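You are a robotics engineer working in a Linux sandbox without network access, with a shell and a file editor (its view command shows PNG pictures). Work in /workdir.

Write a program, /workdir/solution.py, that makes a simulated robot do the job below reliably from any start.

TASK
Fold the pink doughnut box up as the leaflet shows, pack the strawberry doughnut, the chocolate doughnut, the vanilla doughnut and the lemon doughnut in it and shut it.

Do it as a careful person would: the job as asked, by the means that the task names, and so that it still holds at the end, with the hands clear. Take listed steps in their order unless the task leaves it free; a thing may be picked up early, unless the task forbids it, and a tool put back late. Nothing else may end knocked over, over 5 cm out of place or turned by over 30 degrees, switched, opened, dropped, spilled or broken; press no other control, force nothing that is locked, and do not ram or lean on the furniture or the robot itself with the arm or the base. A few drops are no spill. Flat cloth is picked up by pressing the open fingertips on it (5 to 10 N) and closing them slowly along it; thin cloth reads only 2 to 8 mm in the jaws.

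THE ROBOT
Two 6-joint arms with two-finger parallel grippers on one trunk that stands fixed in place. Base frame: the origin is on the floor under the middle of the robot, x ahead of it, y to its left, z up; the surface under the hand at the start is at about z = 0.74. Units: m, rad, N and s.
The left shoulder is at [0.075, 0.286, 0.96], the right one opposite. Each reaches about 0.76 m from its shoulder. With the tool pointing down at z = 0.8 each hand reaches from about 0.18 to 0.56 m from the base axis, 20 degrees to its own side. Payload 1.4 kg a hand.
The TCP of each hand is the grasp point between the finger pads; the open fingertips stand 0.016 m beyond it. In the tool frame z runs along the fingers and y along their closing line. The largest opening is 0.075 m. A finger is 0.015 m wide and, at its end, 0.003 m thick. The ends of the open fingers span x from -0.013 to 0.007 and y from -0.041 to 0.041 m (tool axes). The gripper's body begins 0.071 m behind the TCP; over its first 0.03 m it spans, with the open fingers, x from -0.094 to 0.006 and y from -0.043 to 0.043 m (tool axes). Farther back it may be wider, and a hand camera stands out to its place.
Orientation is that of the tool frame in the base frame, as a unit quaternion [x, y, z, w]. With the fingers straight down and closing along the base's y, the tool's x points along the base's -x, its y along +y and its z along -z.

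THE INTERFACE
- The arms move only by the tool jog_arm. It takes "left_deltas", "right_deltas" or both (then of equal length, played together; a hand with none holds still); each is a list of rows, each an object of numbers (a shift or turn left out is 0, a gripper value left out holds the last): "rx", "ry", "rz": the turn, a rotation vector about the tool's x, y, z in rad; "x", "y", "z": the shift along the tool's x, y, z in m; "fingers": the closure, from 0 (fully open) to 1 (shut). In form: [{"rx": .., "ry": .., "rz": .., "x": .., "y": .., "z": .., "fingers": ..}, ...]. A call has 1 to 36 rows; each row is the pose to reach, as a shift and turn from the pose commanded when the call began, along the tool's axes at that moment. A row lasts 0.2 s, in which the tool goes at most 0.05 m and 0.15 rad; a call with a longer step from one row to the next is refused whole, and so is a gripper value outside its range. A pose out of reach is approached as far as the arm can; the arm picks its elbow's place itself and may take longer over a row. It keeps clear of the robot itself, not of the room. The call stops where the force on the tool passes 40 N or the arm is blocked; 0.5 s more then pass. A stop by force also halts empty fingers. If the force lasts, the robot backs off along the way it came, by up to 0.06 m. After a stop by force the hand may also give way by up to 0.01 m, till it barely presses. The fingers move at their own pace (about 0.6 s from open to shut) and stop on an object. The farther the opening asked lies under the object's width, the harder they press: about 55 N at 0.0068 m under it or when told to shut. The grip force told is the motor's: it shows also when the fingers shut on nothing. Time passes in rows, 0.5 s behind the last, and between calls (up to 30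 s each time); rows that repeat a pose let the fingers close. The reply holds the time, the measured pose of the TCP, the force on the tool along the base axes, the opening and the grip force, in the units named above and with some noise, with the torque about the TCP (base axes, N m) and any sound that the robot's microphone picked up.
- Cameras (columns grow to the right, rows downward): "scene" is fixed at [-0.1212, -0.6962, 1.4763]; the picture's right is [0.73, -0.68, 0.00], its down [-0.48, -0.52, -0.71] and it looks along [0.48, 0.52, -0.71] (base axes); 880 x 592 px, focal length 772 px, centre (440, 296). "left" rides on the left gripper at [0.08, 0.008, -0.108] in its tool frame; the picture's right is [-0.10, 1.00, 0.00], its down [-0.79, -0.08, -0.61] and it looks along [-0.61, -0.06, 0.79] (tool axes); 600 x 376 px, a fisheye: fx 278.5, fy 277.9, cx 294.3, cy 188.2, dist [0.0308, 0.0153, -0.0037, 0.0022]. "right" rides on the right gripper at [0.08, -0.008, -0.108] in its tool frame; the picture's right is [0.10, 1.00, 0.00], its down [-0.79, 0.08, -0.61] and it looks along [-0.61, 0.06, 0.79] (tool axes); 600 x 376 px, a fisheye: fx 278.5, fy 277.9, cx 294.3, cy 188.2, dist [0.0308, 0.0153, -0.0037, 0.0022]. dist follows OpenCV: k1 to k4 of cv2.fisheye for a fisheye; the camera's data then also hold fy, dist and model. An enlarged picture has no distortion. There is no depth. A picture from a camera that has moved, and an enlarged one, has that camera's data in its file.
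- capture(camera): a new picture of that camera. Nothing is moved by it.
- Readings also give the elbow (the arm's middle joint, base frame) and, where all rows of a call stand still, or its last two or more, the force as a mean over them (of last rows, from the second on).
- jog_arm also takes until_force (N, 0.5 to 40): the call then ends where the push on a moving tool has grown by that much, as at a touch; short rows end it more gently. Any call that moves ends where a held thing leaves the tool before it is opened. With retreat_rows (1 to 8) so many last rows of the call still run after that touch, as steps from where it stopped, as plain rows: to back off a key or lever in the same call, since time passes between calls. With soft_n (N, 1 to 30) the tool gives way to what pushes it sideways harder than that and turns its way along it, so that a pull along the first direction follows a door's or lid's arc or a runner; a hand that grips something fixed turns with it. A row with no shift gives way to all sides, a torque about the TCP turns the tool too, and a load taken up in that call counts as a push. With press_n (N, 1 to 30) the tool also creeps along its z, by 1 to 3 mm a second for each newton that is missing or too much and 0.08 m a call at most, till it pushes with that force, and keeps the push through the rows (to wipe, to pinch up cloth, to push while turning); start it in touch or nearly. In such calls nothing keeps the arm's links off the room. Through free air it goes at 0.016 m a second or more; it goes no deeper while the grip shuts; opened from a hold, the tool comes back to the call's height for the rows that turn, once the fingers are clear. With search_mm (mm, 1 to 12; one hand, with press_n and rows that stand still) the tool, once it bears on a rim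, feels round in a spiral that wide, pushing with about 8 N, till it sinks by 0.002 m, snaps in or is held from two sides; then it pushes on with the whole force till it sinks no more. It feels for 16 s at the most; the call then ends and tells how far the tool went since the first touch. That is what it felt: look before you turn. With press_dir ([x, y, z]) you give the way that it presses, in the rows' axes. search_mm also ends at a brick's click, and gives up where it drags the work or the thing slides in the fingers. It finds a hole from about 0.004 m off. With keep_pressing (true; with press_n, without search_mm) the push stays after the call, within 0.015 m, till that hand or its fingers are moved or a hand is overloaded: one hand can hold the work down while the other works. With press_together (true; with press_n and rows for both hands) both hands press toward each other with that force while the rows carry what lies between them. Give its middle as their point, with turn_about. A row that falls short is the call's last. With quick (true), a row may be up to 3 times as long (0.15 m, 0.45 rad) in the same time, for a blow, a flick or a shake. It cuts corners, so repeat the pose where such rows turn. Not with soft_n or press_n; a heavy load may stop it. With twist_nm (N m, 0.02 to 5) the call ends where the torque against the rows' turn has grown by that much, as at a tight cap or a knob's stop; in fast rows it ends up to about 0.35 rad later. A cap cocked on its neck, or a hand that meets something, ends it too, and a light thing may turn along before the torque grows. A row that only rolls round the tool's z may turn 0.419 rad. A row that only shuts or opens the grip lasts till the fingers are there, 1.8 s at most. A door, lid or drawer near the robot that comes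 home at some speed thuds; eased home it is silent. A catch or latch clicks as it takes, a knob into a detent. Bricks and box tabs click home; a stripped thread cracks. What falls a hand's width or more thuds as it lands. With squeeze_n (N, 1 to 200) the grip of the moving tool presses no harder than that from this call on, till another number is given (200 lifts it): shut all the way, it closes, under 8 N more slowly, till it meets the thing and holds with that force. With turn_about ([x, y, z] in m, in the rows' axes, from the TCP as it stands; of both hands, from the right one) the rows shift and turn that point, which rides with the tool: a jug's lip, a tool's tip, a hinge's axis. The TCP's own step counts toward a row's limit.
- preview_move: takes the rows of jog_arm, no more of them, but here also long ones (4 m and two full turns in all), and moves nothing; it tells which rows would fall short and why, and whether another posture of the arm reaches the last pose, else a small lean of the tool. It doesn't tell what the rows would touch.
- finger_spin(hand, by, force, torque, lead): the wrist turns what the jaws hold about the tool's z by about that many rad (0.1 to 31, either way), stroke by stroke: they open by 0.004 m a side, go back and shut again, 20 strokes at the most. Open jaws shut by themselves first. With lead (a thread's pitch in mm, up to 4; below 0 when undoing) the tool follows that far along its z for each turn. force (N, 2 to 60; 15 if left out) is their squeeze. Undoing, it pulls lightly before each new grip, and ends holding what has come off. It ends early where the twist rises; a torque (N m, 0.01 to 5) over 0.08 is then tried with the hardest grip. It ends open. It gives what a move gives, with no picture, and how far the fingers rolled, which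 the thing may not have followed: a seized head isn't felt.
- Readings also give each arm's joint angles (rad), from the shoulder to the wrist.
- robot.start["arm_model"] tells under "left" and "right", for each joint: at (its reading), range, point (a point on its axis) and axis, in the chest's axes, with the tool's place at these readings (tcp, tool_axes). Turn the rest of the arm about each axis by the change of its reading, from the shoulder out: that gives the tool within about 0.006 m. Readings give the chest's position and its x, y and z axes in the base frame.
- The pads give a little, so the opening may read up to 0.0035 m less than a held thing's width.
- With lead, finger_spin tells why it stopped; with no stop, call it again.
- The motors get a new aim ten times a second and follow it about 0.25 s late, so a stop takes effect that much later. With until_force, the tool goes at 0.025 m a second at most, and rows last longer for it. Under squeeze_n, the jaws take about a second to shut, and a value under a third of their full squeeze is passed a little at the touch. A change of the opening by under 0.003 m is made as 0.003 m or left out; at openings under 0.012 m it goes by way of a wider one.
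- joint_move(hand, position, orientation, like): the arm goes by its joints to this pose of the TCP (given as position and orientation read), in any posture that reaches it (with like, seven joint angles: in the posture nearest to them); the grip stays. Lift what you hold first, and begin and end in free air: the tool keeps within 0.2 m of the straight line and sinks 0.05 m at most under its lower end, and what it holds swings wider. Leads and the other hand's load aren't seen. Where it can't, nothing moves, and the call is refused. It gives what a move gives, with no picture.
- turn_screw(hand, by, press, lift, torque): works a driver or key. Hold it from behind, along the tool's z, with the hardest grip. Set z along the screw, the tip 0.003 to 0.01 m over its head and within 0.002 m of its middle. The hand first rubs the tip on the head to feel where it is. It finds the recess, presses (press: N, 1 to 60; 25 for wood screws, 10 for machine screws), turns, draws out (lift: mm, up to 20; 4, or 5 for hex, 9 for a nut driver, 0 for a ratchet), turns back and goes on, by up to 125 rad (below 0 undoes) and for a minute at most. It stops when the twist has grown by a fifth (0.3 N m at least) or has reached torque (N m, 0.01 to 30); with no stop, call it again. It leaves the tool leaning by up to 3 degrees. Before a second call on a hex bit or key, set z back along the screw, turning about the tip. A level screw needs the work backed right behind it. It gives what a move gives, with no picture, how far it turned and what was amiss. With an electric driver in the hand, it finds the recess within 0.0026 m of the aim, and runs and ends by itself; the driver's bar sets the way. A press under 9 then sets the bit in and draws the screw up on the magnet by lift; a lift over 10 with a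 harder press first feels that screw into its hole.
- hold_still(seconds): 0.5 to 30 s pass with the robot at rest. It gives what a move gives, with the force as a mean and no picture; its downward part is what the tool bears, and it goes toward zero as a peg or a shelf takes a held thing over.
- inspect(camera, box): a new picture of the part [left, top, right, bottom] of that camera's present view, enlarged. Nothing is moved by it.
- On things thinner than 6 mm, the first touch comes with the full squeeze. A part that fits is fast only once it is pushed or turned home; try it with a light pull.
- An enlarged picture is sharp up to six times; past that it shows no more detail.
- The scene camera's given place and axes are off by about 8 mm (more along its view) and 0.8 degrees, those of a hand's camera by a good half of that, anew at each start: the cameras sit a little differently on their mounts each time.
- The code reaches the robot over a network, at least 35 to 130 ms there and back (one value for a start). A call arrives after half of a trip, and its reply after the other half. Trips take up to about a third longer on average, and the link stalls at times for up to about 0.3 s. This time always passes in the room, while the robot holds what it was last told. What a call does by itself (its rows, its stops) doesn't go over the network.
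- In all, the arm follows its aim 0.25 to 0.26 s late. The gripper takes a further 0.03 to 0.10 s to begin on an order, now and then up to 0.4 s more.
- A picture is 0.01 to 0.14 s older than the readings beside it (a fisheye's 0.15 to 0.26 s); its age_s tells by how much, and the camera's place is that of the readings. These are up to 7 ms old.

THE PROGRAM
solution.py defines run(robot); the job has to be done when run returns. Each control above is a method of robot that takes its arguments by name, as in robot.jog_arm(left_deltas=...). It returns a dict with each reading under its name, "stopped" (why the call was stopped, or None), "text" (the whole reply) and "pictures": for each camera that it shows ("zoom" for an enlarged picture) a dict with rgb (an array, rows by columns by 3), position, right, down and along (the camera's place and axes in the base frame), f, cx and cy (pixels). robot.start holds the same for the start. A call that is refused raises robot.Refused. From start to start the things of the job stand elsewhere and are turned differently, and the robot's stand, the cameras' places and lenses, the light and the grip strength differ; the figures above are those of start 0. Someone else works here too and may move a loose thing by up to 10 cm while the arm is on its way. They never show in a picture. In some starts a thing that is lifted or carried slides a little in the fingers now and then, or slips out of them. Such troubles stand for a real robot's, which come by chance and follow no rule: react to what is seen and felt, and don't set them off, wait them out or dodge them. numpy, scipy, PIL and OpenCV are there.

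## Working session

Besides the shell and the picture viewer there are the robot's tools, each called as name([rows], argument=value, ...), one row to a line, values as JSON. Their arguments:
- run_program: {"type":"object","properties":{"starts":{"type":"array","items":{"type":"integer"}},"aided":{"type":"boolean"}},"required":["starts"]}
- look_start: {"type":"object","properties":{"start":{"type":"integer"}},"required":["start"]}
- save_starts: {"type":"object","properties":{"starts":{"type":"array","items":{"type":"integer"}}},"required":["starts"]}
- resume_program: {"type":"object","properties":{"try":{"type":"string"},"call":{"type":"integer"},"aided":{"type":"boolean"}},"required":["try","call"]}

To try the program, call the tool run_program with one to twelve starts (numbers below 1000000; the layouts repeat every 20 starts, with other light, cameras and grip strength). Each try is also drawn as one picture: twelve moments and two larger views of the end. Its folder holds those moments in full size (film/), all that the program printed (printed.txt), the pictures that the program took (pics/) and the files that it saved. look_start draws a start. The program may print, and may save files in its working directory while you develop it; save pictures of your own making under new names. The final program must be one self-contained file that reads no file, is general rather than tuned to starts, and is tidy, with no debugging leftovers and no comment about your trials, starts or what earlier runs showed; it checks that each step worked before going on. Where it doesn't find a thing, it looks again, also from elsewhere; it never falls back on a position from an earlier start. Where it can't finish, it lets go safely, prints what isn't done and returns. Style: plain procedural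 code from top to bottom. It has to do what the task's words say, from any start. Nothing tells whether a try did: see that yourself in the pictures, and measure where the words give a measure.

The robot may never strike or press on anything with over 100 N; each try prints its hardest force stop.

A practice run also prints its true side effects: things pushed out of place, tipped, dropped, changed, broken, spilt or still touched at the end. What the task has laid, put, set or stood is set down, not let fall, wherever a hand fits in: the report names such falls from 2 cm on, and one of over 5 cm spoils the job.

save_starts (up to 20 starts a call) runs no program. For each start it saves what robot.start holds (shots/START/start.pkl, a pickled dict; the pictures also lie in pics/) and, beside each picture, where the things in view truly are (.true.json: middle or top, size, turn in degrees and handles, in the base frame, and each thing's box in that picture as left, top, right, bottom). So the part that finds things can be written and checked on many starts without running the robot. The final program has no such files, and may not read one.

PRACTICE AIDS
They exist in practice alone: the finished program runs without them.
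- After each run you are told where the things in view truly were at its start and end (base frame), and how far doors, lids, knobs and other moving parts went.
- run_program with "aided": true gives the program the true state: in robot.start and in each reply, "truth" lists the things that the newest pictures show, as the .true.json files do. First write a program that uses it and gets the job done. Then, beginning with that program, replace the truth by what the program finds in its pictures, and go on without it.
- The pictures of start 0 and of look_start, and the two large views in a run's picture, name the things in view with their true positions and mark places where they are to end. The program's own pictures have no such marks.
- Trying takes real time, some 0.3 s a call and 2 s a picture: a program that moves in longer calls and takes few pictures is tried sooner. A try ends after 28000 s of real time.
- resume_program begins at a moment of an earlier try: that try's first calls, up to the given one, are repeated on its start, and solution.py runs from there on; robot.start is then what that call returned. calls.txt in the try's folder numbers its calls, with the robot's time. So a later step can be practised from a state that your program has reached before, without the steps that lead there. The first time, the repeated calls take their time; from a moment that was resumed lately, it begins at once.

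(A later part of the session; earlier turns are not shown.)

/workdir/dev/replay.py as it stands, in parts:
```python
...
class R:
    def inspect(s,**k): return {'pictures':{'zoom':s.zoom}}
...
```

```bash
cd /workdir && cat src/a_kin.py src/e_start.py
```

```text
import re
from itertools import product

import cv2
import numpy as np
from scipy.optimize import lsq_linear
from scipy.spatial.transform import Rotation

HANDS = ("left", "right")
TABLE = 0.74
UP = np.array([0.0, 0.0, 1.0])


# ---------------------------------------------------------------- frames

def unit(v):
    v = np.asarray(v, float)
    return v / np.linalg.norm(v)


def turn(axis, angle):
    return cv2.Rodrigues(unit(axis) * angle)[0]


def frame(R=np.eye(3), p=(0, 0, 0)):
    T = np.eye(4)
    T[:3, :3], T[:3, 3] = R, p
    return T


def shifted(T, shift):
    return frame(p=shift) @ T


def inverse(T):
    return frame(T[:3, :3].T, -T[:3, :3].T @ T[:3, 3])


def apply(T, points):
    return np.asarray(points, float) @ T[:3, :3].T + T[:3, 3]


def twist(v):
    """The frame of a small motion: shift v[:3] and rotation vector v[3:]."""
    return frame(cv2.Rodrigues(np.array(v[3:], float))[0], v[:3])


def untwist(T):
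    return np.r_[T[:3, 3], Rotation.from_matrix(T[:3, :3]).as_rotvec()]


def swing(point, axis, angle):
    """The motion that turns about a line."""
    R = turn(axis, angle)
    return frame(R, np.asarray(point) - R @ point)


def on_table(x, y, yaw):
    return frame(turn(UP, yaw), (x, y, TABLE))


# ---------------------------------------------------------------- the arms' kinematics

ARM_BASE = {"left": np.array([0.06, 0.3, 0.96]), "right": np.array([0.06, -0.3, 0.96])}
SHOULDER, UPPER_ARM, WRIST = 0.02, 0.264, 0.074
FOREARM, FOREARM_BEND = np.hypot(0.245, 0.06), np.arctan2(0.06, 0.245)
WRIST_TO_TCP = np.array([0.044, 0.0, 0.1663])
JOINT_LOW = np.array([-2.5, -1.52, 0.5, -1.52, -1.52, -2.04])
JOINT_HIGH = np.array([2.5, 2.04, 3.04, 1.52, 1.52, 2.04])
TIP = 0.016
STAND_CORNER = np.array([0.15, 0.893])


def joints_read(reply, hand):
    """The six joint angles, counted alike for both arms."""
    q = reply[hand + "_joint angles"]
    s = 1.0 if hand == "left" else -1.0
    return np.array([-s * q[0], q[1], q[3], q[4], s * (q[5] - np.pi / 2), s * q[6]])


def arm_chain(hand, q):
    """The tool's frame, and a point on each joint's axis with that axis."""
    out = np.array([np.cos(q[0]), np.sin(q[0]), 0.0])
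    side = np.array([-out[1], out[0], 0.0])
    lean = (q[1], q[1] + q[2] - FOREARM_BEND, q[1] + q[2] + q[3])
    points = [ARM_BASE[hand], ARM_BASE[hand] + SHOULDER * out]
    for length, angle in zip((UPPER_ARM, FOREARM, WRIST), lean):
        points.append(points[-1] + length * (np.sin(angle) * out + np.cos(angle) * UP))
    link = np.sin(lean[2]) * out + np.cos(lean[2]) * UP
    across = np.cross(link, side)
    z = np.cos(q[4]) * link + np.sin(q[4]) * side
    y = np.cos(q[4]) * side - np.sin(q[4]) * link
    x = -np.cos(q[5]) * across - np.sin(q[5]) * y
    R = np.column_stack([x, np.cross(z, x), z])
    axes = np.array([UP, side, side, side, across, -z])
    return frame(R, points[-1] + R @ WRIST_TO_TCP), np.array(points + points[-1:]), axes


def forward(hand, q):
    return arm_chain(hand, q)[0]


def backward(hand, T, zero=0.0):
    """The joint angles of a tool frame, counted from `zero`, and the room left to the nearest limit (below 0: none)."""
    R = T[:3, :3]
    w = T[:3, 3] - R @ WRIST_TO_TCP - ARM_BASE[hand]
    q1 = np.arctan2(w[1], w[0])
    out = np.array([np.cos(q1), np.sin(q1), 0.0])
    side = np.array([-out[1], out[0], 0.0])
    q5 = np.arcsin(np.clip(R[:, 2] @ side, -1, 1))
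    lean = np.arctan2(R[:, 2] @ out, R[2, 2]) % (2 * np.pi)
    link = np.sin(lean) * out + np.cos(lean) * UP
    y = np.cos(q5) * side - np.sin(q5) * link
    across = -np.cos(lean) * out + np.sin(lean) * UP
    q6 = np.arctan2(-R[:, 0] @ y, -R[:, 0] @ across)
    r, h = (w - WRIST * link) @ out - SHOULDER, w[2] - WRIST * link[2]
    cosine = (r * r + h * h - UPPER_ARM ** 2 - FOREARM ** 2) / (2 * UPPER_ARM * FOREARM)
    bend = np.arccos(np.clip(cosine, -1, 1))
    q2 = np.arctan2(r, h) - np.arctan2(FOREARM * np.sin(bend), UPPER_ARM + FOREARM * np.cos(bend))
    q3 = bend + FOREARM_BEND
    q = np.array([q1, q2, q3, lean - q2 - q3, q5, q6]) - zero
    return q, room_at(q) - 3.0 * max(0.0, cosine - 1)


def room_at(q):
    """How far these joint angles are from the nearest limit."""
    return min(np.min(q - JOINT_LOW), np.min(JOINT_HIGH - q))


def tip_of(T):
    return apply(T, (0, 0, TIP))


def distance_to_link(points, a, b):
    share = np.clip((points - a) @ (b - a) / np.sum((b - a) ** 2), 0, 1)
    return np.linalg.norm(points - a - np.outer(share, b - a), axis=1)


def limbs(hand, q):
    """Balls that cover an arm, its hand and its camera: their middles and radii."""
    T, joints, _ = arm_chain(hand, q)
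    line = np.r_[joints[1:5], apply(T, [(-0.044, 0, -0.09)])]
    middles = [np.linspace(a, b, 6) for a, b in zip(line, line[1:])] + [apply(T, [(0.08, 0, -0.11)])]
    return np.concatenate(middles), np.r_[np.repeat((0.066, 0.056, 0.042, 0.04), 6), 0.026]


def arms_apart(left, right):
    """Whether the arms keep clear of each other with their tools at these frames."""
    (a, ra), (b, rb) = limbs("left", backward("left", left)[0]), limbs("right", backward("right", right)[0])
    return np.min(np.linalg.norm(a[:, None] - b, axis=2) - ra[:, None] - rb) > 0.012


def joints_for(hand, T, zero=0.0, margin=0.05):
    """The links' angles that put the fingertips where this frame has them, turned as near to it as the limits allow."""
    q, room = backward(hand, T, zero)
    if room >= margin:
        return q + zero
    low, high = JOINT_LOW + zero + margin, JOINT_HIGH + zero - margin
    q = np.clip(q + zero, low, high)
    for _ in range(8):
        F, points, axes = arm_chain(hand, q)
        J = np.c_[np.cross(axes, tip_of(F) - points), 0.02 * axes].T
        miss = np.r_[tip_of(T) - tip_of(F), 0.02 * untwist(T @ inverse(F))[3:]]
        q = q + lsq_linear(J, miss, (np.maximum(low - q, -0.3), np.minimum(high - q, 0.3)), method="bvls").x
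    return q


# ---------------------------------------------------------------- getting to know the place

def find_blank(S):
    """Find the flat blank with any camera, then tie the other cameras to it."""
    pictures = S["robot"].start["pictures"]
    for first in ("right", "scene", "left"):
        x, P = S["x"].copy(), S["P"].copy()
        for k, (value, doubt) in enumerate(zip(search_box(S, first, pictures[first], 0.22, 0.8), (0.02, 0.02, 0.08))):
            expect(S, BOX_AT + k, value, doubt)
        if share_found(fit_box(S, first, pictures[first], 28), least=150) > 0.7:
            for camera in [camera for camera in pictures if camera != first]:
                look(S, camera, picture=pictures[camera], reach=40)
            return True
        S["x"], S["P"] = x, P
    return False


def park(S, hand, height=0.2):
    """Put a hand aside, high over its own part of the table."""
    point = (0.34, 0.24, TABLE + 0.24) if hand == "left" else (0.34, -0.44, TABLE + 0.27)
    return travel(S, hand, tool_pose(point, -UP, (-1, 0, 0)), height=height)


def view_pose(S, hand, point):
    """A frame from which the hand's camera looks down on a point of the table, or None."""
    for lean, ahead in product((0, 15, 30, 42), (-0.035, 0.0, 0.035, -0.08)):
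        fingers = leaning(lean, (0, ARM_BASE[hand][1] - point[1] + 1e-6))
        T = tool_pose((point[0] + ahead, point[1], TABLE + 0.17), fingers, (-1, 0, 0))
        if at_ease(S, hand, T):
            return T
    return None


def look_down(S, hand, point, height=0.17):
    """Bring the open hand over a point of the table and take a picture; None if it can't get there."""
    T = view_pose(S, hand, point)
    return take(S, hand) if T is not None and travel(S, hand, T, OPEN, height) else None


def find_tray(S):
    """Note the tray's corners, from the start's pictures or else from above."""
    for camera in ("left", "scene"):
        S["tray"] = see_tray(S, camera, S["robot"].start["pictures"][camera])
        if S["tray"] is not None:
            return True
    for point in ((0.35, 0.15), (0.45, 0.2), (0.33, 0.3), (0.42, 0.05)):
        picture = look_down(S, "left", point)
        S["tray"] = picture and see_tray(S, "left", picture)
        if S["tray"] is not None:
            return True
    return False


def calibrate_arm(S, hand, middle):
    """Learn an arm's errors from pictures of the blank, taken in various postures around a point of the table."""
    s = 1 if hand == "left" else -1
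    views = (((0, 60, 140), 20, (0, 1), (-1, 0)), ((-30, 60, 100), 30, (-1, 1), (0, 1)),
             ((20, 40, 90), 30, (0.3, 1), (0.7, 1)), ((-40, 40, 85), 25, (-1, 0.5), (-1, -0.2)))
    measured = set()
    for k, ((x, y, z), lean, toward, front) in enumerate(views):
        T = tool_pose(np.r_[middle, TABLE] + np.array([x, s * y, z]) / 1000,
                      leaning(lean, (toward[0], s * toward[1])), (front[0], s * front[1], 0))
        width = OPEN if k < 2 or (k == 2 and OPEN not in measured) else 0.0
        if at_ease(S, hand, T) and travel(S, hand, T, width):
            look(S, hand, reach=28)
            if width not in measured and fit_fingertips(S, hand):
                measured.add(width)
            compare(S, 'cal %s %d %s' % (hand, k, measured))  #dev


def get_ready(S):
    """Find the blank and the tray, and learn the right arm's errors."""
    if not (find_blank(S) and find_tray(S) and park(S, "left")):
        return False
    calibrate_arm(S, "right", np.clip(S["x"][BOX_AT:BOX_AT + 2], (0.33, -0.32), (0.42, -0.12)))
    return True
```

```bash
cd /workdir && cat > solution.py <<'EOF'
import numpy as np
def show(r, label):
    print(label, {k: r[k] for k in r if k.startswith('left') or k in ('time', 'stopped')})
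def truth(robot):
    r = robot.capture(camera='scene')
    for t in r.get('truth', []):
        if 'box' in t['name']:
            print('   ', t['name'][-22:], t.get('now'), t.get('centre'), t.get('yaw'), t.get('tilt'))
    return r
def run(robot):
    show(robot.start, 'start')
    print(robot.start['text'][:900])
    truth(robot)
    robot.capture(camera='left')
    robot.capture(camera='right')
    r = robot.hold_still(seconds=0.5)
    show(r, 'still')
EOF
```

```text
(no output)
```

resume_program(try="087_start100", call=237, aided=true)

```text
start 100: the program ran to its end; ended at 455 s after 4 calls; force stops 0; side effects: doughnut box is still touched; doughnut box front is still touched; doughnut box inner is still touched; picture: runs/088_start100/film.png
truly, at the start (base frame, m): pink doughnut box middle [0.413, -0.238, 0.741], turned -176.0 degrees; strawberry doughnut middle [0.336, 0.124, 0.755], turned -171.0 degrees; pink doughnut box inside top [0.413, -0.24, 0.743], turned -176.0 degrees; chocolate doughnut middle [0.35, 0.04, 0.755], turned -101.0 degrees; vanilla doughnut middle [0.421, 0.138, 0.754], turned -31.0 degrees; lemon doughnut middle [0.434, 0.054, 0.755], turned 39.0 degrees; pink doughnut box right side middle [0.298, -0.247, 0.741], turned to 0.0 degrees (shut 90.0, open 0.0); pink doughnut box right front ear middle [0.289, -0.124, 0.741], turned to -0.0 degrees (shut 90.0, open 0.0); pink doughnut box front wall middle [0.404, -0.118, 0.741], turned to -0.0 degrees (shut 90.0, open 0.0); pink doughnut box wall top middle [0.402, -0.09, 0.741], turned to 0.0 degrees (shut 90.0, open 0.0); pink doughnut box inner wall middle [0.4, -0.064, 0.741], turned to 0.0 degrees (shut 90.0, open 0.0); doughnut tray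 middle [0.385, 0.089, 0.745], turned -81.0 degrees; pink doughnut box right back ear middle [0.307, -0.366, 0.741], turned to 0.0 degrees (shut 90.0, open 0.0); pink doughnut box left side middle [0.528, -0.23, 0.741], turned to 0.0 degrees (shut 90.0, open 0.0); pink doughnut box left front ear middle [0.519, -0.108, 0.741], turned to -0.0 degrees (shut 90.0, open 0.0); pink doughnut box back wall middle [0.422, -0.359, 0.741], turned to 0.0 degrees (shut 90.0, open 0.0)
truly, at the end (base frame, m): pink doughnut box middle [0.339, -0.145, 0.741], turned -179.0 degrees; strawberry doughnut middle [0.336, 0.124, 0.755], turned -171.0 degrees; pink doughnut box inside top [0.339, -0.146, 0.743], turned -179.0 degrees; chocolate doughnut middle [0.35, 0.04, 0.755], turned -101.0 degrees; vanilla doughnut middle [0.421, 0.138, 0.754], turned -31.0 degrees; lemon doughnut middle [0.434, 0.054, 0.755], turned 39.0 degrees; pink doughnut box front wall middle [0.338, -0.048, 0.766], turned to 90.4 degrees (shut 90.0, open 0.0); pink doughnut box inner wall middle [0.338, -0.06, 0.772], turned to 123.4 degrees (shut 90.0, open 0.0); pink doughnut box wall top middle [0.338, -0.051, 0.792], turned to 37.8 degrees (shut 90.0, open 0.0); pink doughnut box right front ear middle [0.274, -0.052, 0.767], turned to 89.9 degrees (shut 90.0, open 0.0); pink doughnut box left back ear middle [0.406, -0.237, 0.767], turned to 89.3 degrees (shut 90.0, open 0.0); pink doughnut box left lid wing middle [0.448, -0.383, 0.742], turned to 0.1 degrees (shut 90.0, open 0.0); pink doughnut box left side middle [0.432, -0.143, 0.766], turned to 87.3 degrees (shut 90.0, open 0.0); pink doughnut box back wall middle [0.341, -0.265, 0.741], turned to 0.0 degrees (shut 90.0, open 0.0); pink doughnut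 box lid middle [0.343, -0.381, 0.741], turned to -0.0 degrees (shut 90.0, open 0.0); pink doughnut box right side middle [0.247, -0.146, 0.766], turned to 87.2 degrees (shut 90.0, open 0.0)
truly, parts that move: pink doughnut box right side turns from 90 (shut) to 0 (open) degrees: 0 at the start, 0 to 130.1 on the way, 87.2 at the end; pink doughnut box right front ear turns from 90 (shut) to 0 (open) degrees: -0 at the start, -0 to 153.7 on the way, 89.9 at the end; pink doughnut box front wall turns from 90 (shut) to 0 (open) degrees: -0 at the start, -0.7 to 91.1 on the way, 90.4 at the end; pink doughnut box wall top turns from 90 (shut) to 0 (open) degrees: 0 at the start, -0.5 to 42.7 on the way, 37.8 at the end; pink doughnut box inner wall turns from 90 (shut) to 0 (open) degrees: 0 at the start, 0 to 123.4 on the way, 123.4 at the end; pink doughnut box right back ear turns from 90 (shut) to 0 (open) degrees: 0 at the start, 0 to 153.9 on the way, 89.6 at the end; pink doughnut box left side turns from 90 (shut) to 0 (open) degrees: 0 at the start, 0 to 139.7 on the way, 87.3 at the end; pink doughnut box left front ear turns from 90 (shut) to 0 (open) degrees: -0 at the start, -7.6 to 153.7 on the way, 89.9 at the end
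position': [0.3394, -0.063, 0.7621], 'left_orientation': [-0.007, 0.969, 0.004, 0.247], 'left_wrist_force': [-3.5, 3.4, 18.9], 'left_mean force': [-2.73, 3.36, 18.73], 'left_torque': [-0.12, 0.05, -0.02], 'left_grip_width': 0.0221, 'left_gripper_force': 1.6, 'left_joint angles': [0.991, 0.794, 0.0, 1.628, 0.438, 1.99, 0.944], 'left_elbow': [0.1742, 0.1261, 1.1449], "left joints allow a turn about the tool's z of": [3.142, -1.047]}
time: 453.7
left_position: [0.3394, -0.063, 0.7621]
left_orientation: [-0.007, 0.969, 0.004, 0.247]
left_wrist_force: [-3.5, 3.4, 18.9]
left_mean force: [-2.73, 3.36, 18.73]
left_torque: [-0.12, 0.05, -0.02]
left_grip_width: 0.0221
left_gripper_force: 1.6
left_joint angles: [0.991, 0.794, 0.0, 1.628, 0.438, 1.99, 0.944]
left_elbow: [0.1742, 0.1261, 1.1449]
right_position: [0.4105, -0.3153, 0.8343]
right_orientation: [0.704, -0.671, -0.188, -0.137]
right_wrist_force: [-3.4, 1.3, 0.0]
right_mean force: [-3.53, 0.65, 0.1]
right_torque: [0.02, -0.08, 0.01]
right_grip_width: 0.0
right_gripper_force: 42.3
right_joint angles: [-0.138, 0.524, 0.0, 1.751, 1.025, 1.126, -1.792]
right_elbow: [0.2109, -0.321, 1.1889]
left joints allow a turn about the tool's z of: [3.142, -1.047]
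chest position: [-0.0003, 0.0001, 0.96]
chest axes: [[1.0, 0.0, 0.0003], [0.0, 1.0, -0.0001], [-0.0003, 0.0001, 1.0]]
    pink doughnut box None [0.339, -0.145, 0.741] -179.0 0
    nk doughnut box inside None None -179.0 None
    oughnut box front wall 90.4 [0.338, -0.048, 0.766] None None
    oughnut box inner wall 123.4 [0.338, -0.06, 0.772] None None
     doughnut box wall top 37.8 [0.338, -0.051, 0.792] None None
    nut box left front ear 89.9 [0.401, -0.051, 0.767] None None
    ut box right front ear 89.9 [0.274, -0.052, 0.767] None None
    hnut box left back ear 89.3 [0.406, -0.237, 0.767] None None
    hnut box left lid wing 0.1 [0.448, -0.383, 0.742] None None
    doughnut box left side 87.3 [0.432, -0.143, 0.766] None None
    doughnut box back wall 0.0 [0.341, -0.265, 0.741] None None
    pink doughnut box lid -0.0 [0.343, -0.381, 0.741] None None
still {'stopped': None, 'time': 455.0, 'left_position': [0.3394, -0.063, 0.7621], 'left_orientation': [-0.007, 0.969, 0.004, 0.247], 'left_wrist_force': [-3.2, 2.6, 19.6], 'left_mean force': [-2.53, 2.71, 19.72], 'left_torque': [-0.13, 0.09, -0.02], 'left_grip_width': 0.0221, 'left_gripper_force': 1.6, 'left_joint angles': [0.991, 0.794, 0.0, 1.628, 0.438, 1.99, 0.944], 'left_elbow': [0.1742, 0.1261, 1.1449]}
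```

```bash
cd /workdir && cat > solution.py <<'EOF'
import numpy as np
from scipy.spatial.transform import Rotation
def show(r, label):
    print(label, r['left_position'], r['left_wrist_force'], r['left_torque'], r['left_grip_width'], r['left_gripper_force'], r['stopped'])
def truth(robot):
    r = robot.capture(camera='scene')
    print('   ', [(t['name'][-9:], t.get('now', t.get('centre'))) for t in r.get('truth', []) if t['name'].endswith(('box', 'front wall', 'inner wall', 'wall top'))])
def run(robot):
    show(robot.start, 'start')
    R = Rotation.from_quat(robot.start['left_orientation']).as_matrix()
    d = R.T @ np.array([0, 0.005, 0.002])
    row = dict(x=d[0], y=d[1], z=d[2], fingers=1 - 0.016 / 0.075)
    show(robot.jog_arm(left_deltas=[row] * 3), 'moved'); truth(robot)
    d = R.T @ np.array([0, 0.004, 0.002])
    row = dict(x=d[0], y=d[1], z=d[2], fingers=1 - 0.0125 / 0.075)
    show(robot.jog_arm(left_deltas=[row] * 3), 'moved'); truth(robot)
    robot.capture(camera='left')
EOF
```

```text
(no output)
```

resume_program(try="087_start100", call=237, aided=true)

```text
start 100: the program ran to its end; ended at 457 s after 5 calls; force stops 0; side effects: doughnut box is still touched; doughnut box front is still touched; doughnut box inner is still touched; picture: runs/089_start100/film.png
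truly, at the start (base frame, m): pink doughnut box middle [0.413, -0.238, 0.741], turned -176.0 degrees; strawberry doughnut middle [0.336, 0.124, 0.755], turned -171.0 degrees; pink doughnut box inside top [0.413, -0.24, 0.743], turned -176.0 degrees; chocolate doughnut middle [0.35, 0.04, 0.755], turned -101.0 degrees; vanilla doughnut middle [0.421, 0.138, 0.754], turned -31.0 degrees; lemon doughnut middle [0.434, 0.054, 0.755], turned 39.0 degrees; pink doughnut box right side middle [0.298, -0.247, 0.741], turned to 0.0 degrees (shut 90.0, open 0.0); pink doughnut box right front ear middle [0.289, -0.124, 0.741], turned to -0.0 degrees (shut 90.0, open 0.0); pink doughnut box front wall middle [0.404, -0.118, 0.741], turned to -0.0 degrees (shut 90.0, open 0.0); pink doughnut box wall top middle [0.402, -0.09, 0.741], turned to 0.0 degrees (shut 90.0, open 0.0); pink doughnut box inner wall middle [0.4, -0.064, 0.741], turned to 0.0 degrees (shut 90.0, open 0.0); doughnut tray middle [0.385, 0.089, 0.745], turned -81.0 degrees; pink doughnut box right back ear middle [0.307, -0.366, 0.741], turned to 0.0 degrees (shut 90.0, open 0.0); pink doughnut box left side middle [0.528, -0.23, 0.741], turned to 0.0 degrees (shut 90.0, open 0.0); pink doughnut box left front ear middle [0.519, -0.108, 0.741], turned to -0.0 degrees (shut 90.0, open 0.0); pink doughnut box back wall middle [0.422, -0.359, 0.741], turned to 0.0 degrees (shut 90.0, open 0.0)
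truly, at the end (base frame, m): pink doughnut box middle [0.339, -0.148, 0.741], turned -180.0 degrees; strawberry doughnut middle [0.336, 0.124, 0.755], turned -171.0 degrees; pink doughnut box inside top [0.339, -0.149, 0.743], turned -180.0 degrees; chocolate doughnut middle [0.35, 0.04, 0.755], turned -101.0 degrees; vanilla doughnut middle [0.421, 0.138, 0.754], turned -31.0 degrees; lemon doughnut middle [0.434, 0.054, 0.755], turned 39.0 degrees; pink doughnut box front wall middle [0.339, -0.051, 0.766], turned to 90.5 degrees (shut 90.0, open 0.0); pink doughnut box inner wall middle [0.339, -0.06, 0.77], turned to 122.2 degrees (shut 90.0, open 0.0); pink doughnut box wall top middle [0.339, -0.054, 0.792], turned to 50.1 degrees (shut 90.0, open 0.0); pink doughnut box right front ear middle [0.276, -0.055, 0.767], turned to 89.9 degrees (shut 90.0, open 0.0); pink doughnut box left back ear middle [0.405, -0.241, 0.767], turned to 89.2 degrees (shut 90.0, open 0.0); pink doughnut box left lid wing middle [0.445, -0.387, 0.742], turned to 0.1 degrees (shut 90.0, open 0.0); pink doughnut box left side middle [0.432, -0.148, 0.766], turned to 87.6 degrees (shut 90.0, open 0.0); pink doughnut box back wall middle [0.339, -0.268, 0.742], turned to 0.0 degrees (shut 90.0, open 0.0); pink doughnut box lid middle [0.34, -0.384, 0.741], turned to -0.0 degrees (shut 90.0, open 0.0); pink doughnut box right side middle [0.247, -0.148, 0.766], turned to 87.5 degrees (shut 90.0, open 0.0)
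truly, parts that move: pink doughnut box right side turns from 90 (shut) to 0 (open) degrees: 0 at the start, 0 to 87.5 on the way, 87.5 at the end; pink doughnut box right front ear turns from 90 (shut) to 0 (open) degrees: -0 at the start, -0 to 89.9 on the way, 89.9 at the end; pink doughnut box front wall turns from 90 (shut) to 0 (open) degrees: -0 at the start, -0 to 90.5 on the way, 90.5 at the end; pink doughnut box wall top turns from 90 (shut) to 0 (open) degrees: 0 at the start, 0 to 50.1 on the way, 50.1 at the end; pink doughnut box inner wall turns from 90 (shut) to 0 (open) degrees: 0 at the start, 0 to 123.4 on the way, 122.2 at the end; pink doughnut box right back ear turns from 90 (shut) to 0 (open) degrees: 0 at the start, 0 to 0 on the way, 0 at the end; pink doughnut box left side turns from 90 (shut) to 0 (open) degrees: 0 at the start, 0 to 87.6 on the way, 87.6 at the end; pink doughnut box left front ear turns from 90 (shut) to 0 (open) degrees: -0 at the start, -0 to -0 on the way, -0 at the end
start [0.3394, -0.063, 0.7621] [-3.5, 3.4, 18.9] [-0.12, 0.05, -0.02] 0.0221 1.6 None
moved [0.3412, -0.0632, 0.762] [-2.6, 0.1, 19.9] [-0.09, 0.01, 0.02] 0.0168 10.8 None
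    [('ghnut box', [0.339, -0.148, 0.741]), ('ront wall', 90.5), ('nner wall', 123.2), (' wall top', 44.6)]
moved [0.3415, -0.0613, 0.7622] [-1.6, -0.9, 18.1] [-0.11, 0.01, 0.03] 0.0139 10.4 None
    [('ghnut box', [0.339, -0.148, 0.741]), ('ront wall', 90.5), ('nner wall', 122.3), (' wall top', 50.1)]
```

```bash
cd /workdir && cp final_087.py solution.py && ls runs | tail -2 && cat runs/089_start100/printed.txt; ls runs/089_start100/pics runs/088_start100/pics
```

```text
088_start100
089_start100
start [0.3394, -0.063, 0.7621] [-3.5, 3.4, 18.9] [-0.12, 0.05, -0.02] 0.0221 1.6 None
moved [0.3412, -0.0632, 0.762] [-2.6, 0.1, 19.9] [-0.09, 0.01, 0.02] 0.0168 10.8 None
    [('ghnut box', [0.339, -0.148, 0.741]), ('ront wall', 90.5), ('nner wall', 123.2), (' wall top', 44.6)]
moved [0.3415, -0.0613, 0.7622] [-1.6, -0.9, 18.1] [-0.11, 0.01, 0.03] 0.0139 10.4 None
    [('ghnut box', [0.339, -0.148, 0.741]), ('ront wall', 90.5), ('nner wall', 122.3), (' wall top', 50.1)]
runs/088_start100/pics:
279_scene.json
279_scene.png
280_left.json
280_left.png
281_right.json
281_right.png

runs/089_start100/pics:
281_scene.json
281_scene.png
283_scene.json
283_scene.png
284_left.json
284_left.png
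```

```bash
cd /workdir && cat > a.py <<'EOF'
from ed import *
import inspect, ed
print(inspect.getsource(ed))
EOF
python3 a.py; cat src/i_lid.py
```

```text
def sub(f,a,b,n=1):
    p='/workdir/'+(f if '/' in f else 'src/'+f); s=open(p).read()
    assert s.count(a)>=1,(f,a); assert n==0 or s.count(a)==n,(f,a,s.count(a))
    open(p,'w').write(s.replace(a,b))
def block(f,a,b,new):
    """replace from the start of a up to the start of b"""
    p='/workdir/'+(f if '/' in f else 'src/'+f); s=open(p).read()
    i=s.index(a); j=len(s) if b is None else s.index(b,i+1)
    open(p,'w').write(s[:i]+new+s[j:])



# ---------------------------------------------------------------- the back wall, the lid's wings and its flap

# The right fingertips' y and z in mm: under the flap and up with the lid, down behind it, and up with the back wall.
LID_SWEEP = np.array([(-382, 16), (-348, 16), (-347, 32), (-343, 55), (-330, 95), (-305, 140), (-265, 178), (-215, 195),
                      (-195, 145), (-180, 85), (-165, 32), (-156, 13), (-144, 10)], float)
BACK_SWEEP = np.array([(-134, 10), (-130, 15), (-128, 22), (-123, 29), (-116, 33), (-107, 35), (-99, 35),
                       (-94, 35)], float)
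LID_LEAVE = np.array([(-94, 35), (-115, 32), (-160, 30), (-220, 50), (-285, 80)], float)
# Grips on a wing: the camera's side, the hand's slant, and the angle at which the inner finger meets the lid.
WING_GRIPS = ((1, 15, 125), (1, 20, 135), (1, 30, 148), (1, 42, 156), (-1, 0, 125), (-1, 12, 146), (-1, 20, 153),
              (-1, 28, 156))


def behind_box(S, y, z):
    """The shut right hand behind the box (in mm); far back it leans toward the near side as well, to spare its reach.
    Close to the box it turns its broad side up, as a ramp that keeps the lid's edge away from the wrist."""
    aside, lean = np.interp(y, (-300, -200), (0.75, 0.15)), np.interp(z, (40, 150), (47, 30))
    roll = np.interp(y, (-300, -200), (0, 0.75))
    T = tool_pose((0, y / 1000, z / 1000), leaning(lean, (-aside, -1)), (-1, aside, 0))
    return box_frame(S) @ swing(tip_of(T), T[:3, 2], -roll) @ T


def grip_front(S):
    """Take the front wall, over which the left hand stands astride, as upright as that arm's reach allows."""
    B = box_frame(S)
    grips = [B @ tool_pose((-0.012, 0.093, 0.006 + lean / 8000), leaning(lean, (-1, 0)), (-1, 0, 0))
             for lean in (0, 8, 16, 24)]
    T = next((T for T in grips if readings_for(S, "left", T)[0][2] > JOINT_LOW[2] + 0.35), grips[-1])
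    for _ in range(3):
        poses = between(true_tool(S, "left"), shifted(T, 0.008 * UP), 8)
        follow(S, "left", poses, 0.026)
        settle(S, "left", poses[-1], 0.002, 2)
        if (follow(S, "left", between(poses[-1], T, 4) + [T] * 3, (0.026,) * 4 + (0.018, 0.012, 0.005),
                   pushes=-np.outer((0, 0, 0, 0, 1, 2, 3), UP)) and 0.006 < S["width"]["left"] < 0.014):
            S["held"] = (B, T)
            box_may_have_moved(S, 0.004)
            print('grip', S['width']['left'], S['reply']['left_gripper_force'], tip(S, 'left')); angles(S)  #dev
            return True
        withdraw(S, "left", 0.026, 0.02)
    return False


def tip_box(S, degrees, down):
    """With the left hand on the front wall, tip the box's rear up by these angles; below zero it is pressed down."""
    B, T = S["held"]
    poses = [swing(apply(B, (0, 0.098, 0)), B[:3, 0], -np.radians(d)) @ T for d in degrees]
    return follow(S, "left", poses, pushes=[-down * UP] * len(poses), rest=2)


def shift_box(S, goal):
    """Slide the box, held by its front wall, to this place and turn."""
    motion, before = on_table(*goal) @ inverse(box_frame(S)), true_tool(S, "left")
    S["held"] = [motion @ F for F in S["held"]]
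    poses = sliding(before, S["held"][1])
    follow(S, "left", poses, pushes=[-UP] * len(poses), rest=4)
    tip_box(S, (-1, -2), 10)
    note_box_moved(S, true_tool(S, "left") @ inverse(before))


def about_lid_crease(S, radius, directions):
    """Points (y, z) of the box at this distance from the lid's crease, in directions that rise from the back."""
    crease = apply(panel_frames(crease_angles(S))["back"], PANELS["lid"]["point"])[1:]
    return crease + radius * np.c_[-np.cos(np.radians(directions)), np.sin(np.radians(directions))]


def lid_direction(S):
    return degrees_of(S, "back") + degrees_of(S, "lid")


def way_under_lid(S):
    """The right fingertips' way to the back wall, on which they lift the lid by its outer end."""
    if lid_direction(S) <= 25:
        return LID_SWEEP
    under, end = lid_direction(S) - 12, 0.185 + panel_length("flap") * np.cos(np.radians(degrees_of(S, "flap")))
    return np.r_[1000 * about_lid_crease(S, end + 0.03, [under]),
                 1000 * about_lid_crease(S, end - 0.028, np.linspace(under, max(under, 70), 4)), LID_SWEEP[-4:]]


def raise_back(S):
    """Get the right hand under the lid and the back wall, tipping the box if that lies flat, and push the wall up."""
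    def poses(stations):
        return [behind_box(S, *station) for station in stations]

    way, tilts = way_under_lid(S), np.array([0, 0, 2, 4, 6, 8]) * (degrees_of(S, "back") < 12)
    if not travel(S, "right", behind_box(S, way[0, 0], max(way[0, 1], 35)), 0.0, height=lid_top(S) + 0.04):
        return
    box_may_have_moved(S, 0.003)
    fit_box(S, "right", take(S, "right"), 8)
    compare(S, 'behind')  #dev
    tip_box(S, tilts, 12)
    under = (glide(S, "right", behind_box(S, *way[0]), rest=0) and follow(S, "right", poses(halved(way)), rest=0)
             and lead(S, "right", poses(BACK_SWEEP[:3]), 0.0, most=6))
    angles(S, 'under', ('front', 'back', 'lid', 'flap')); print(tip(S, 'right'))  #dev
    tip_box(S, np.r_[tilts[-2:0:-1], -3], 20)
    if under:
        angles(S, 'level', ('front', 'back', 'lid', 'flap')); print(tip(S, 'right'))  #dev
        lead(S, "right", poses(BACK_SWEEP[[3, 4, 5, 6, 7, 7]]), 0.0, most=11)
        wait(S, CREASE_TIME)
        angles(S, 'up', ('front', 'back', 'lid', 'flap')); print(tip(S, 'right'), S['push']['right']); snap(S, (0, -0.15, 0.03), 0.22)  #dev
        follow(S, "right", poses(halved(LID_LEAVE)))
    else:
        _, y, z = 1000 * tip_of(inverse(box_frame(S)) @ true_tool(S, "right"))
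        follow(S, "right", poses(np.linspace((y, z + 10), (-390, max(z, 60)), 10)))
    tip_box(S, [-2], 10)
    angles(S, 'rest', ('front', 'back', 'lid', 'flap'))  #dev
    expect_crease(S, "back", 42, 8)
    expect_crease(S, "lid", 32, 8)


def lid_top(S):
    """How high over the table the fingertips pass clear of the lid and its flap."""
    F = panel_frames(crease_angles(S))
    return max(apply(F[name], (0, y, 0))[2] for name, y in (("lid", -0.327), ("flap", -0.366))) + 0.025


def view_lid(S, *panels):
    """Look at the raised lid from above the box."""
    for name, doubt in (("back", 8), ("lid", 8), ("flap", 4)):
        expect_crease(S, name, degrees_of(S, name), doubt)
    aside, height = 0.06 * ("far wing" in panels) - 0.04 * ("near wing" in panels), max(lid_top(S), 0.2)
    for x, y in ((-0.05, -0.08), (-0.08, -0.12), (-0.02, -0.06)):
        travel(S, "right", box_frame(S) @ tool_pose((x + aside, y, height), -UP, (-1, 0, 0)), 0.04, height)
        box_may_have_moved(S, 0.003)
        seen = look(S, "right", "lid", *panels)
        compare(S, 'lid back ' + ' '.join(panels))  #dev
        if seen:
            return True
    return False


def supposing(S, place=None, lean=0.0):
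    """The estimate with the box elsewhere, or the lid leaning more; where that lies flat, the back wall gives."""
    other = {**S, "x": S["x"].copy()}
    if place is not None:
        other["x"][BOX_AT:BOX_AT + 3] = place
    lid = degrees_of(S, "lid") + lean
    other["x"][CREASE_AT + CREASES.index("lid")] = np.radians(max(lid, 0.0))
    other["x"][CREASE_AT + CREASES.index("back")] += np.radians(min(lid, 0.0))
    return other


def lid_grip(S, name, side, slant, degrees):
    """Jaws on the faces of a wing or of the flap, from above; side is as for an ear, slant leans the hand's top."""
    F, a = crease_frame(S, name, degrees), np.radians(slant)
    if name == "flap":
        return F @ tool_pose((0.013, 0.01, 0), (-np.cos(a), np.sin(a), 0), (0, -1, 0), (-0.003, 0, TIP))
    up = 1 if name == "near wing" else -1
    return F @ tool_pose((0.03, up * 0.058, 0), (-np.sin(a), -up * np.cos(a), 0), (side, 0, 0), (-0.003, 0, TIP))


def roll_poses(S, name, side, slant, lean, turns):
    """The grips along a roll, in whose first part the lid's lean changes by so much."""
    shares = np.minimum(1.5 * (turns - turns[0]) / (turns[-1] - turns[0]), 1)
    return [lid_grip(supposing(S, lean=share * lean), name, side, slant, d) for share, d in zip(shares, turns)]


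def plan_roll(S, name):
    """The way to turn a wing or the flap farthest: the box's place, the grip, the lid's lean and the angles."""
    now, (x, y, yaw), plans = degrees_of(S, name), S["x"][BOX_AT:BOX_AT + 3], []
    places = [(x, y, yaw), (0.345, y, 0.0), (0.345, y, -0.17), (0.33, y, -0.3)]
    if name != "far wing":
        places += [(0.37, y, 0.17), (0.37, y, -0.17)]
    grips, leans = WING_GRIPS, (0, 15, -15, -30)
    if name == "flap":
        grips, leans = ((1, 15, 142), (1, 22, 128)), (-degrees_of(S, "lid") - 9,)
    for (moves, place), (side, slant, most), lean in product(enumerate(places), grips, leans):
        there = supposing(S, place)
        left = box_frame(there) @ inverse(box_frame(S)) @ true_tool(S, "left")

        def fit(T):
            return at_ease(S, "right", T) and arms_apart(left, T)

        starts = [d for d in now + np.arange(0, 31, 6) if fit(lid_grip(there, name, side, slant, d))]
        if starts and starts[0] + 20 < most:
            turns = np.linspace(starts[0], most, 16)
            fits = [fit(T) for T in roll_poses(there, name, side, slant, lean, turns)]
            count = (fits + [False]).index(False)
            last = turns[count - 1]
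            worth = last if name == "flap" or last > 148 else 0.8 * min(last, 108) + 0.2 * last
            worth -= 0.3 * (starts[0] - now) + 4 * bool(moves) + 10 * abs(place[2]) + 2 * bool(lean)
            plans.append((worth, place, (name, side, slant, lean, turns), count))
    return max(plans, key=lambda plan: plan[0])[1:] if plans else None


def roll_lid_part(S, name):
    """Take a wing or the flap by its faces, turn it far inward, let its crease set, and let go."""
    plan = plan_roll(S, name)
    if plan is None:
        return
    place, roll, count = plan
    side, slant, _, turns = roll[1:]
    print(name, np.round(place, 3).tolist(), roll[1:4], turns[0], turns[count - 1])  #dev
    if np.abs(place - S["x"][BOX_AT:BOX_AT + 3]).max() > 0.002:
        shift_box(S, place)
        view_lid(S)
    now = degrees_of(S, name)
    width = 0.04 + 0.0004 * (turns[0] - now)

    def open_grip(depth):
        T = lid_grip(S, name, side, slant, turns[0])
        middle = tip_of(lid_grip(S, name, side, slant, (now + turns[0]) / 2))
        return shifted(T, middle - tip_of(T) + depth * T[:3, 2])

    if not travel(S, "right", open_grip(-0.055), width, height=lid_top(S)):
        return
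    box_may_have_moved(S, 0.002)
    fit_box(S, "right", take(S, "right"), 8)
    compare(S, name + ' lid')  #dev
    poses = roll_poses(S, *roll)[:count]
    if (glide(S, "right", open_grip(-0.035), rest=0) and glide(S, "right", open_grip(0), rest=1)
            and follow(S, "right", between(open_grip(0), poses[0], 4), np.linspace(width, PINCH, 5)[1:], rest=2)
            and S["width"]["right"] > 0.0012):
        trace(S, 'gripped', name)  #dev
        rest = kept(turns[count - 1] - 4)
        if follow(S, "right", poses):
            wait(S, CREASE_TIME)
            S["rolled"] = turns[count - 1]
            trace(S, 'rolled', name); take(S, 'right')  #dev
            follow(S, "right", poses[min(np.searchsorted(turns, rest), count - 1):][::-1], rest=0)
        expect_crease(S, name, max(now, rest), 8)
    T = true_tool(S, "right")
    follow(S, "right", [T] * 2 + [T @ frame(p=(0, 0, -d)) for d in (0.01, 0.025, 0.045, 0.06)], (0.015, 0.036), rest=0)


def fold_back(S):
    return grip_front(S) and stand_back(S)


def stand_back(S):
    """Push the back wall up till it is seen to stay well up."""
    for _ in range(3):
        raise_back(S)
        if view_lid(S, "back") and degrees_of(S, "back") > 30:
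            return True
    return False


def fold_lid_parts(S):
    """Fold both wings square to the lid and the flap nearly so, while the left hand holds the front wall."""
    for name, degrees in (("far wing", 84), ("near wing", 84), ("flap", 70)):
        S["rolled"] = 0
        for _ in range(5):
            roll_lid_part(S, name)
            if view_lid(S, name) and degrees_of(S, name) >= (min(degrees, 72) if S["rolled"] >= 148 else degrees):
                break
        else:
            return False
    return True


def ready_for_packing(S):
    """Set the box square, bring its back wall up again, and let go of it."""
    shift_box(S, (0.355, S["x"][BOX_AT + 1], 0.0))
    view_lid(S)
    if degrees_of(S, "back") < 34 and not stand_back(S):
        return False
    withdraw(S, "left", np.array([0.012, 0.02, 0.024, 0.024, 0.024]), 0.08)
    return True
```

```bash
cd /workdir && cat src/f_fold.py src/g_ears.py
```

```text
# ---------------------------------------------------------------- folding a panel that lies on the table
# A crease keeps only a part of the angle at which it is held for some seconds, so each fold goes well past its mark.

CREASE_TIME, CREASE_TORQUE = 5.0, 0.22


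def kept(degrees):
    """The angle to which a crease springs back from this one."""
    return max(0.0, 0.68 * (degrees - 17))


def panel_length(name):
    """How far the middle of a panel's free edge lies from its crease."""
    return {"side": 0.0474, "inner": 0.0449, "flap": 0.0392}[name.split()[-1]]


def straddle_pose(H, side, inner, width, tilt, height=CARD / 2):
    """Jaws across the crease of frame H, the inner pad's tip so far out from it, the hand's top tilted inward."""
    R = folded(tilt)[:3, :3]
    return H @ tool_pose((inner, 0, height) + R[:, 0] * width / 2, -R[:, 2], (0, side, 0))


def straddle_push(H, down, inward, arm=0.0, lift=0.0):
    """A push down at `arm` inward of the fingertips' middle, one inward, and a torque that folds."""
    return np.r_[-down * UP - inward * H[:3, 0], -(arm * down + lift) * H[:3, 1]]


def about_crease(H, T, degrees):
    return H @ folded(degrees) @ inverse(H) @ T


def present_side(S, H):
    """Which way along the crease the right hand's camera stands."""
    return 1 if true_tool(S, "right")[:3, 0] @ H[:3, 1] > 0 else -1


def best_side(S, H):
    """Which way along the crease the hand's camera has to stand for the arm to be at ease."""
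    def ease(side):
        poses = [straddle_pose(H, side, 0, 0.05, tilt) for tilt in (0, 20, 35)]
        room = min(min(readings_for(S, "right", T)[1], 0.3 + 10 * body_gap(S, "right", T)) for T in poses)
        return min(room, 0.3) + 0.05 * (side == present_side(S, H))
    return max((1, -1), key=ease)


def widest_turn(S, H, T, most, push):
    """How far, up to `most`, the right hand can turn about the crease while it pushes."""
    for degrees in np.arange(most, 20, -2):
        q, room = readings_for(S, "right", about_crease(H, T, degrees))
        if room > 0.04 and room_at(q + push_torques("right", q, push) / STIFFNESS) > 0.03:
            return degrees
    return 20.0


def hover_at(S, name):
    """Bring the right hand over a crease and look at it from there."""
    for _ in range(3):
        H = crease_frame(S, name)
        there = travel(S, "right", straddle_pose(H, best_side(S, H), -0.02, 0.07, 0, 0.065), 0.07, height=0.065)
        box_may_have_moved(S, 0.003)
        seen = look(S, "right")
        compare(S, 'hover')  #dev
        if not seen:
            look(S, "scene")
        elif there and np.linalg.norm(crease_frame(S, name)[:3, 3] - H[:3, 3]) < 0.015:
            return True
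    return False


def land(S, T, width):
    """Set the right hand's fingertips down lightly."""
    return (glide(S, "right", shifted(T, 0.012 * UP), width)
            and follow(S, "right", between(true_tool(S, "right"), T, 2) + [T], pushes=[0 * UP, 0 * UP, -5 * UP]))


def bite(S, name, most):
    """Press one fingertip into the crease, close the other on the panel's edge, and turn both about the crease.
    Tells whether the arm could press there."""
    H, angle = crease_frame(S, name), degrees_of(S, name)
    side, flat = present_side(S, H), angle < 6
    H = H @ frame(p=(0, 0.02 * side * (name == "inner"), 0))
    edge = apply(folded(angle), (panel_length(name), 0, -CARD / 2))[0]
    inner, tilt, share = (0.001, -3.6, 0.7) if flat else (-0.001, -2.0, 1.0)
    width = edge - inner
    if not (land(S, straddle_pose(H, side, inner - 0.008, width + 0.012, 0.85 * tilt), width + 0.012)
            and follow(S, "right", [straddle_pose(H, side, inner - 0.002, width, tilt)] * 3,
                       (width + 0.006, width), pushes=[-5 * UP] * 3, rest=0)):
        withdraw(S, "right")
        return False
    middle = tip_of(inverse(H) @ true_tool(S, "right"))[0]
    H = H @ frame(p=(middle + S["width"]["right"] / 2 - edge - 0.001, 0, 0))
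    T = straddle_pose(H, side, inner, width, tilt)
    pressing = [straddle_push(H, down, inward, share * width / 2) for down, inward in ((12, 0), (24, 3), (28, 6))]
    pressed = follow(S, "right", [T] * 6, [width] * 4 + [width - 0.004], pushes=pressing + pressing[-1:] * 3, rest=0)
    if pressed:
        trace(S, 'shut', name)  #dev
        turns = np.linspace(0, widest_turn(S, H, T, most, -20 * UP), 7)[1:]
        pushes = [straddle_push(H, 28 - d / 5, 6 - d / 8, width / 2 * np.cos(np.radians(d)), CREASE_TORQUE)
                  for d in turns]
        if follow(S, "right", [about_crease(H, T, d) for d in turns], pushes=pushes, rest=0):
            trace(S, 'turned %.0f' % turns[-1], name)  #dev
            wait(S, CREASE_TIME - 1)
            trace(S, 'held', name)  #dev
        expect_crease(S, name, kept(angle + turns[-1]), 10)
    withdraw(S, "right", width + np.array([-0.004, -0.004, 0.003, 0.009, 0.015]))
    return pressed


def raise_edge(S, name, degrees, most=44):
    """Bite till the panel stays at least so far up; gives up on a near side that lies too close to the robot."""
    for _ in range(7):
        if not hover_at(S, name):
            return False
        if degrees_of(S, name) >= degrees:
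            return True
        if name == "near side" and S["x"][BOX_AT] < 0.345:
            return False
        if not bite(S, name, most) and name == "near side":
            return False
    return False


def clamp(S, name):
    """Close the jaws on the faces of a panel that stands part way up, well clear of its crease."""
    H, angle = crease_frame(S, name), degrees_of(S, name)
    side, tilt = present_side(S, H), -np.clip(54 - angle, 0, 18)
    poses, widths = [], []
    for degrees, play in [(angle, 0.009)] + [(d, 0.0) for d in np.linspace(angle, 90 + tilt, 4)]:
        inner, edge = apply(folded(degrees), [(0.02, 0, CARD / 2), (panel_length(name), 0, -CARD / 2)])
        widths.append((edge - inner) @ folded(tilt)[:3, 0] + 2 * play)
        poses.append(straddle_pose(H, side, inner[0] - play, widths[-1], tilt, inner[2]))
    done = (glide(S, "right", poses[0] @ frame(p=(0, 0, -0.03)), widths[0], rest=0) and glide(S, "right", poses[0])
            and follow(S, "right", poses[1:], widths[1:-1] + [0.0], rest=4))
    trace(S, 'clamped', name)  #dev
    return done and 0.0012 < S["width"]["right"] < 0.005


def note_held_box(S, name):
    """The upright panel lies between the jaws: move the estimate of the box there."""
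    H = crease_frame(S, name)
    T = inverse(H) @ true_tool(S, "right")
    tip = tip_of(T)
    S["x"][BOX_AT:BOX_AT + 2] += (tip[0] - tip[2] * T[0, 2] / T[2, 2]) * H[:2, 0]
    box_may_have_moved(S, 0.003)


def sliding(T, end):
    """Frames that lead slowly from T to the end."""
    v = untwist(inverse(T) @ end)
    return between(T, end, int(max(np.linalg.norm(v[:3]) / 0.012, np.linalg.norm(v[3:]) / 0.04)) + 2)


def note_box_moved(S, motion):
    B = motion @ box_frame(S)
    S["x"][BOX_AT:BOX_AT + 3] = B[0, 3], B[1, 3], np.arctan2(B[1, 0], B[0, 0])
    box_may_have_moved(S, 0.004)


def tilt_at(S, H):
    """How far the right hand's top leans inward over the crease of frame H."""
    return np.degrees(np.arcsin(true_tool(S, "right")[:3, 2] @ H[:3, 0]))


def drag_box(S, name, goal):
    """Slide the box, held by a side, to this place and turn; the hand leans inward, away from what stands around."""
    H, T = crease_frame(S, name), true_tool(S, "right")
    follow(S, "right", [about_crease(H, T, d) for d in np.linspace(0, 10 - tilt_at(S, H), 6)[1:]], pushes=[-3 * UP] * 5)
    T = true_tool(S, "right")
    poses = sliding(T, on_table(*goal) @ inverse(box_frame(S)) @ T)
    if follow(S, "right", poses, pushes=[-3 * UP] * len(poses), rest=2):
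        lead(S, "right", poses[-1:] * 4, 0.0, most=6)
    note_box_moved(S, true_tool(S, "right") @ inverse(T))


def overfold_side(S, name):
    """Turn the held side far inward, let its crease set, and bring it back upright."""
    H = crease_frame(S, name)
    held = inverse(H) @ true_tool(S, "right")
    T = straddle_pose(H, np.sign(held[1, 0]), -CARD / 2, CARD, 0, np.clip(tip_of(held)[2], 0.017, 0.025))
    push = straddle_push(H, 3, 0, lift=CREASE_TORQUE)
    turns = np.linspace(tilt_at(S, H), widest_turn(S, H, T, 53, push), 11)
    if follow(S, "right", [about_crease(H, T, d) for d in turns], pushes=[push] * 11):
        trace(S, 'over %.0f' % turns[-1], name)  #dev
        wait(S, CREASE_TIME + 2)
    expect_crease(S, name, kept(88 + tilt_at(S, H)), 6)
    follow(S, "right", [about_crease(H, T, d) for d in np.linspace(0.9 * tilt_at(S, H), -4, 9)])


def fold_side(S, name, goal):
    """Fold a side up, and use it as the handle by which the box is brought to the goal."""
    for attempt in range(6):
        if not raise_edge(S, name, 33):
            return False
        stands = degrees_of(S, name) > 76 - 1.5 * attempt
        if stands and np.linalg.norm(S["x"][BOX_AT:BOX_AT + 2] - goal[:2]) < 0.012 + 0.002 * attempt:
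            return True
        if clamp(S, name):
            note_held_box(S, name)
            drag_box(S, name, goal)
            if not stands:
                overfold_side(S, name)
            note_held_box(S, name)
            follow(S, "right", [true_tool(S, "right")] * 2, (0.01, 0.02), rest=0)
            withdraw(S, "right")
        else:
            expect_crease(S, name, degrees_of(S, name) + 5, 10)
            withdraw(S, "right", 0.05)
    return False


def fold_sides(S):
    """Fold both sides up, and bring the blank square before the robot and clear of the tray.
    A blank that lies near is first pushed off by its far side, turned a little to spare what stands behind it."""
    y = min(-0.18, S["tray"][:, 1].min() - 0.234)
    for attempt in range(4):
        x = S["x"][BOX_AT]
        plan = [("far side", (0.37 + 0.008 * attempt, y, -0.08)), ("near side", (0.362, y, -0.02))]
        if x >= 0.358 + 0.012 * attempt:
            plan = [(name, (min(x, 0.37), y, 0.0)) for name in ("near side", "far side")]
        if all(fold_side(S, name, goal) for name, goal in plan):
            return True
    return False


# ---------------------------------------------------------------- holding the box down, and folding the ears

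def leaning(degrees, toward):
    """The fingers' direction when the hand's top leans so far toward this level direction."""
    return -np.cos(np.radians(degrees)) * UP - np.sin(np.radians(degrees)) * unit(np.r_[toward[:2], 0.0])


def hold_down(S, hand, T, width, force):
    """Press the fingertips on the card, and leave them so."""
    return any(travel(S, hand, shifted(T, 0.02 * UP), width)
               and follow(S, hand, between(true_tool(S, hand), T, 4) + [T] * 2,
                          pushes=-np.outer((0, 0, 0, 0.3, 0.7, 1), most * UP))
               for most in (force, 0.85 * force, 0.7 * force))


def end_grip(S, name, side, degrees):
    """Jaws on an ear's faces from above; the hand's camera stands beyond its end (side 1) or its crease (-1)."""
    F = crease_frame(S, name, degrees)
    down = -np.sign(F[2, 1])
    return F @ tool_pose((0.037 + 0.01 * side, -0.003 * down, 0), (0, down, 0), (side, 0, 0))


def roll_ear(S, name, side):
    """Take an ear from above, turn it far inward, let its crease set, and let go of it square to its side."""
    turns = np.linspace(degrees_of(S, name), 154, 21)
    T = end_grip(S, name, side, turns[0])
    if (glide(S, "right", T @ frame(p=(0, 0, -0.033)), rest=0) and glide(S, "right", T, rest=1)
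            and follow(S, "right", [T] * 2, PINCH) and S["width"]["right"] > 0.0012):
        trace(S, 'gripped', name)  #dev
        if follow(S, "right", [end_grip(S, name, side, d) for d in turns]):
            trace(S, 'rolled', name)  #dev
            wait(S, CREASE_TIME)
            follow(S, "right", [end_grip(S, name, side, d) for d in np.linspace(turns[-1], 90, 9)], rest=0)
        expect_crease(S, name, 88, 8)
    follow(S, "right", [true_tool(S, "right")] * 2, 0.016, rest=0)
    withdraw(S, "right", distance=0.045)


def view_ear(S, name, side):
    """Look at an ear from above or, as it may show edge on from there, from either side."""
    now = degrees_of(S, name)
    for aside in (0.0, 0.025, -0.02):
        T = end_grip(S, name, side, now)
        travel(S, "right", shifted(T, 0.04 * UP + aside * crease_frame(S, name, now)[:3, 2]), 0.024, height=0.075)
        box_may_have_moved(S, 0.002)
        expect_crease(S, name, now, 8)
        seen = look(S, "right", name)
        compare(S, name)  #dev
        if seen:
            return True
    look(S, "scene", name)
    return False


def fold_ear(S, name):
    """Roll an ear till it is seen to stay in."""
    for _ in range(5):
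        side = max((1, -1), key=lambda side: min(readings_for(S, "right", end_grip(S, name, side, d))[1]
                                                 for d in np.linspace(degrees_of(S, name), 154, 12)))
        if view_ear(S, name, side):
            if degrees_of(S, name) > 76:
                return True
            roll_ear(S, name, side)
    return False


def fold_ears(S):
    """Fold the four ears in, while the left hand holds the blank by its front end."""
    park(S, "right", 0.1)
    calibrate_arm(S, "left", S["x"][BOX_AT:BOX_AT + 2] + (0, 0.08))
    for side, first in (("far", -0.07), ("near", 0.04)):
        for x in first + np.arange(0, 0.05, 0.005):
            T = box_frame(S) @ tool_pose((x, 0.178, CARD), leaning(42, (0, 1)), (-1, 0, 0))
            if body_gap(S, "left", T) > 0.006:
                break
        if not (hold_down(S, "left", T, 0.0, 12)
                and fold_ear(S, side + " back ear") and fold_ear(S, side + " front ear")):
            return False
        travel(S, "right", shifted(end_grip(S, "near back ear", -1, 0), 0.04 * UP), 0.024, height=0.075)
        withdraw(S, "left")
    return park(S, "left", 0.1)
```

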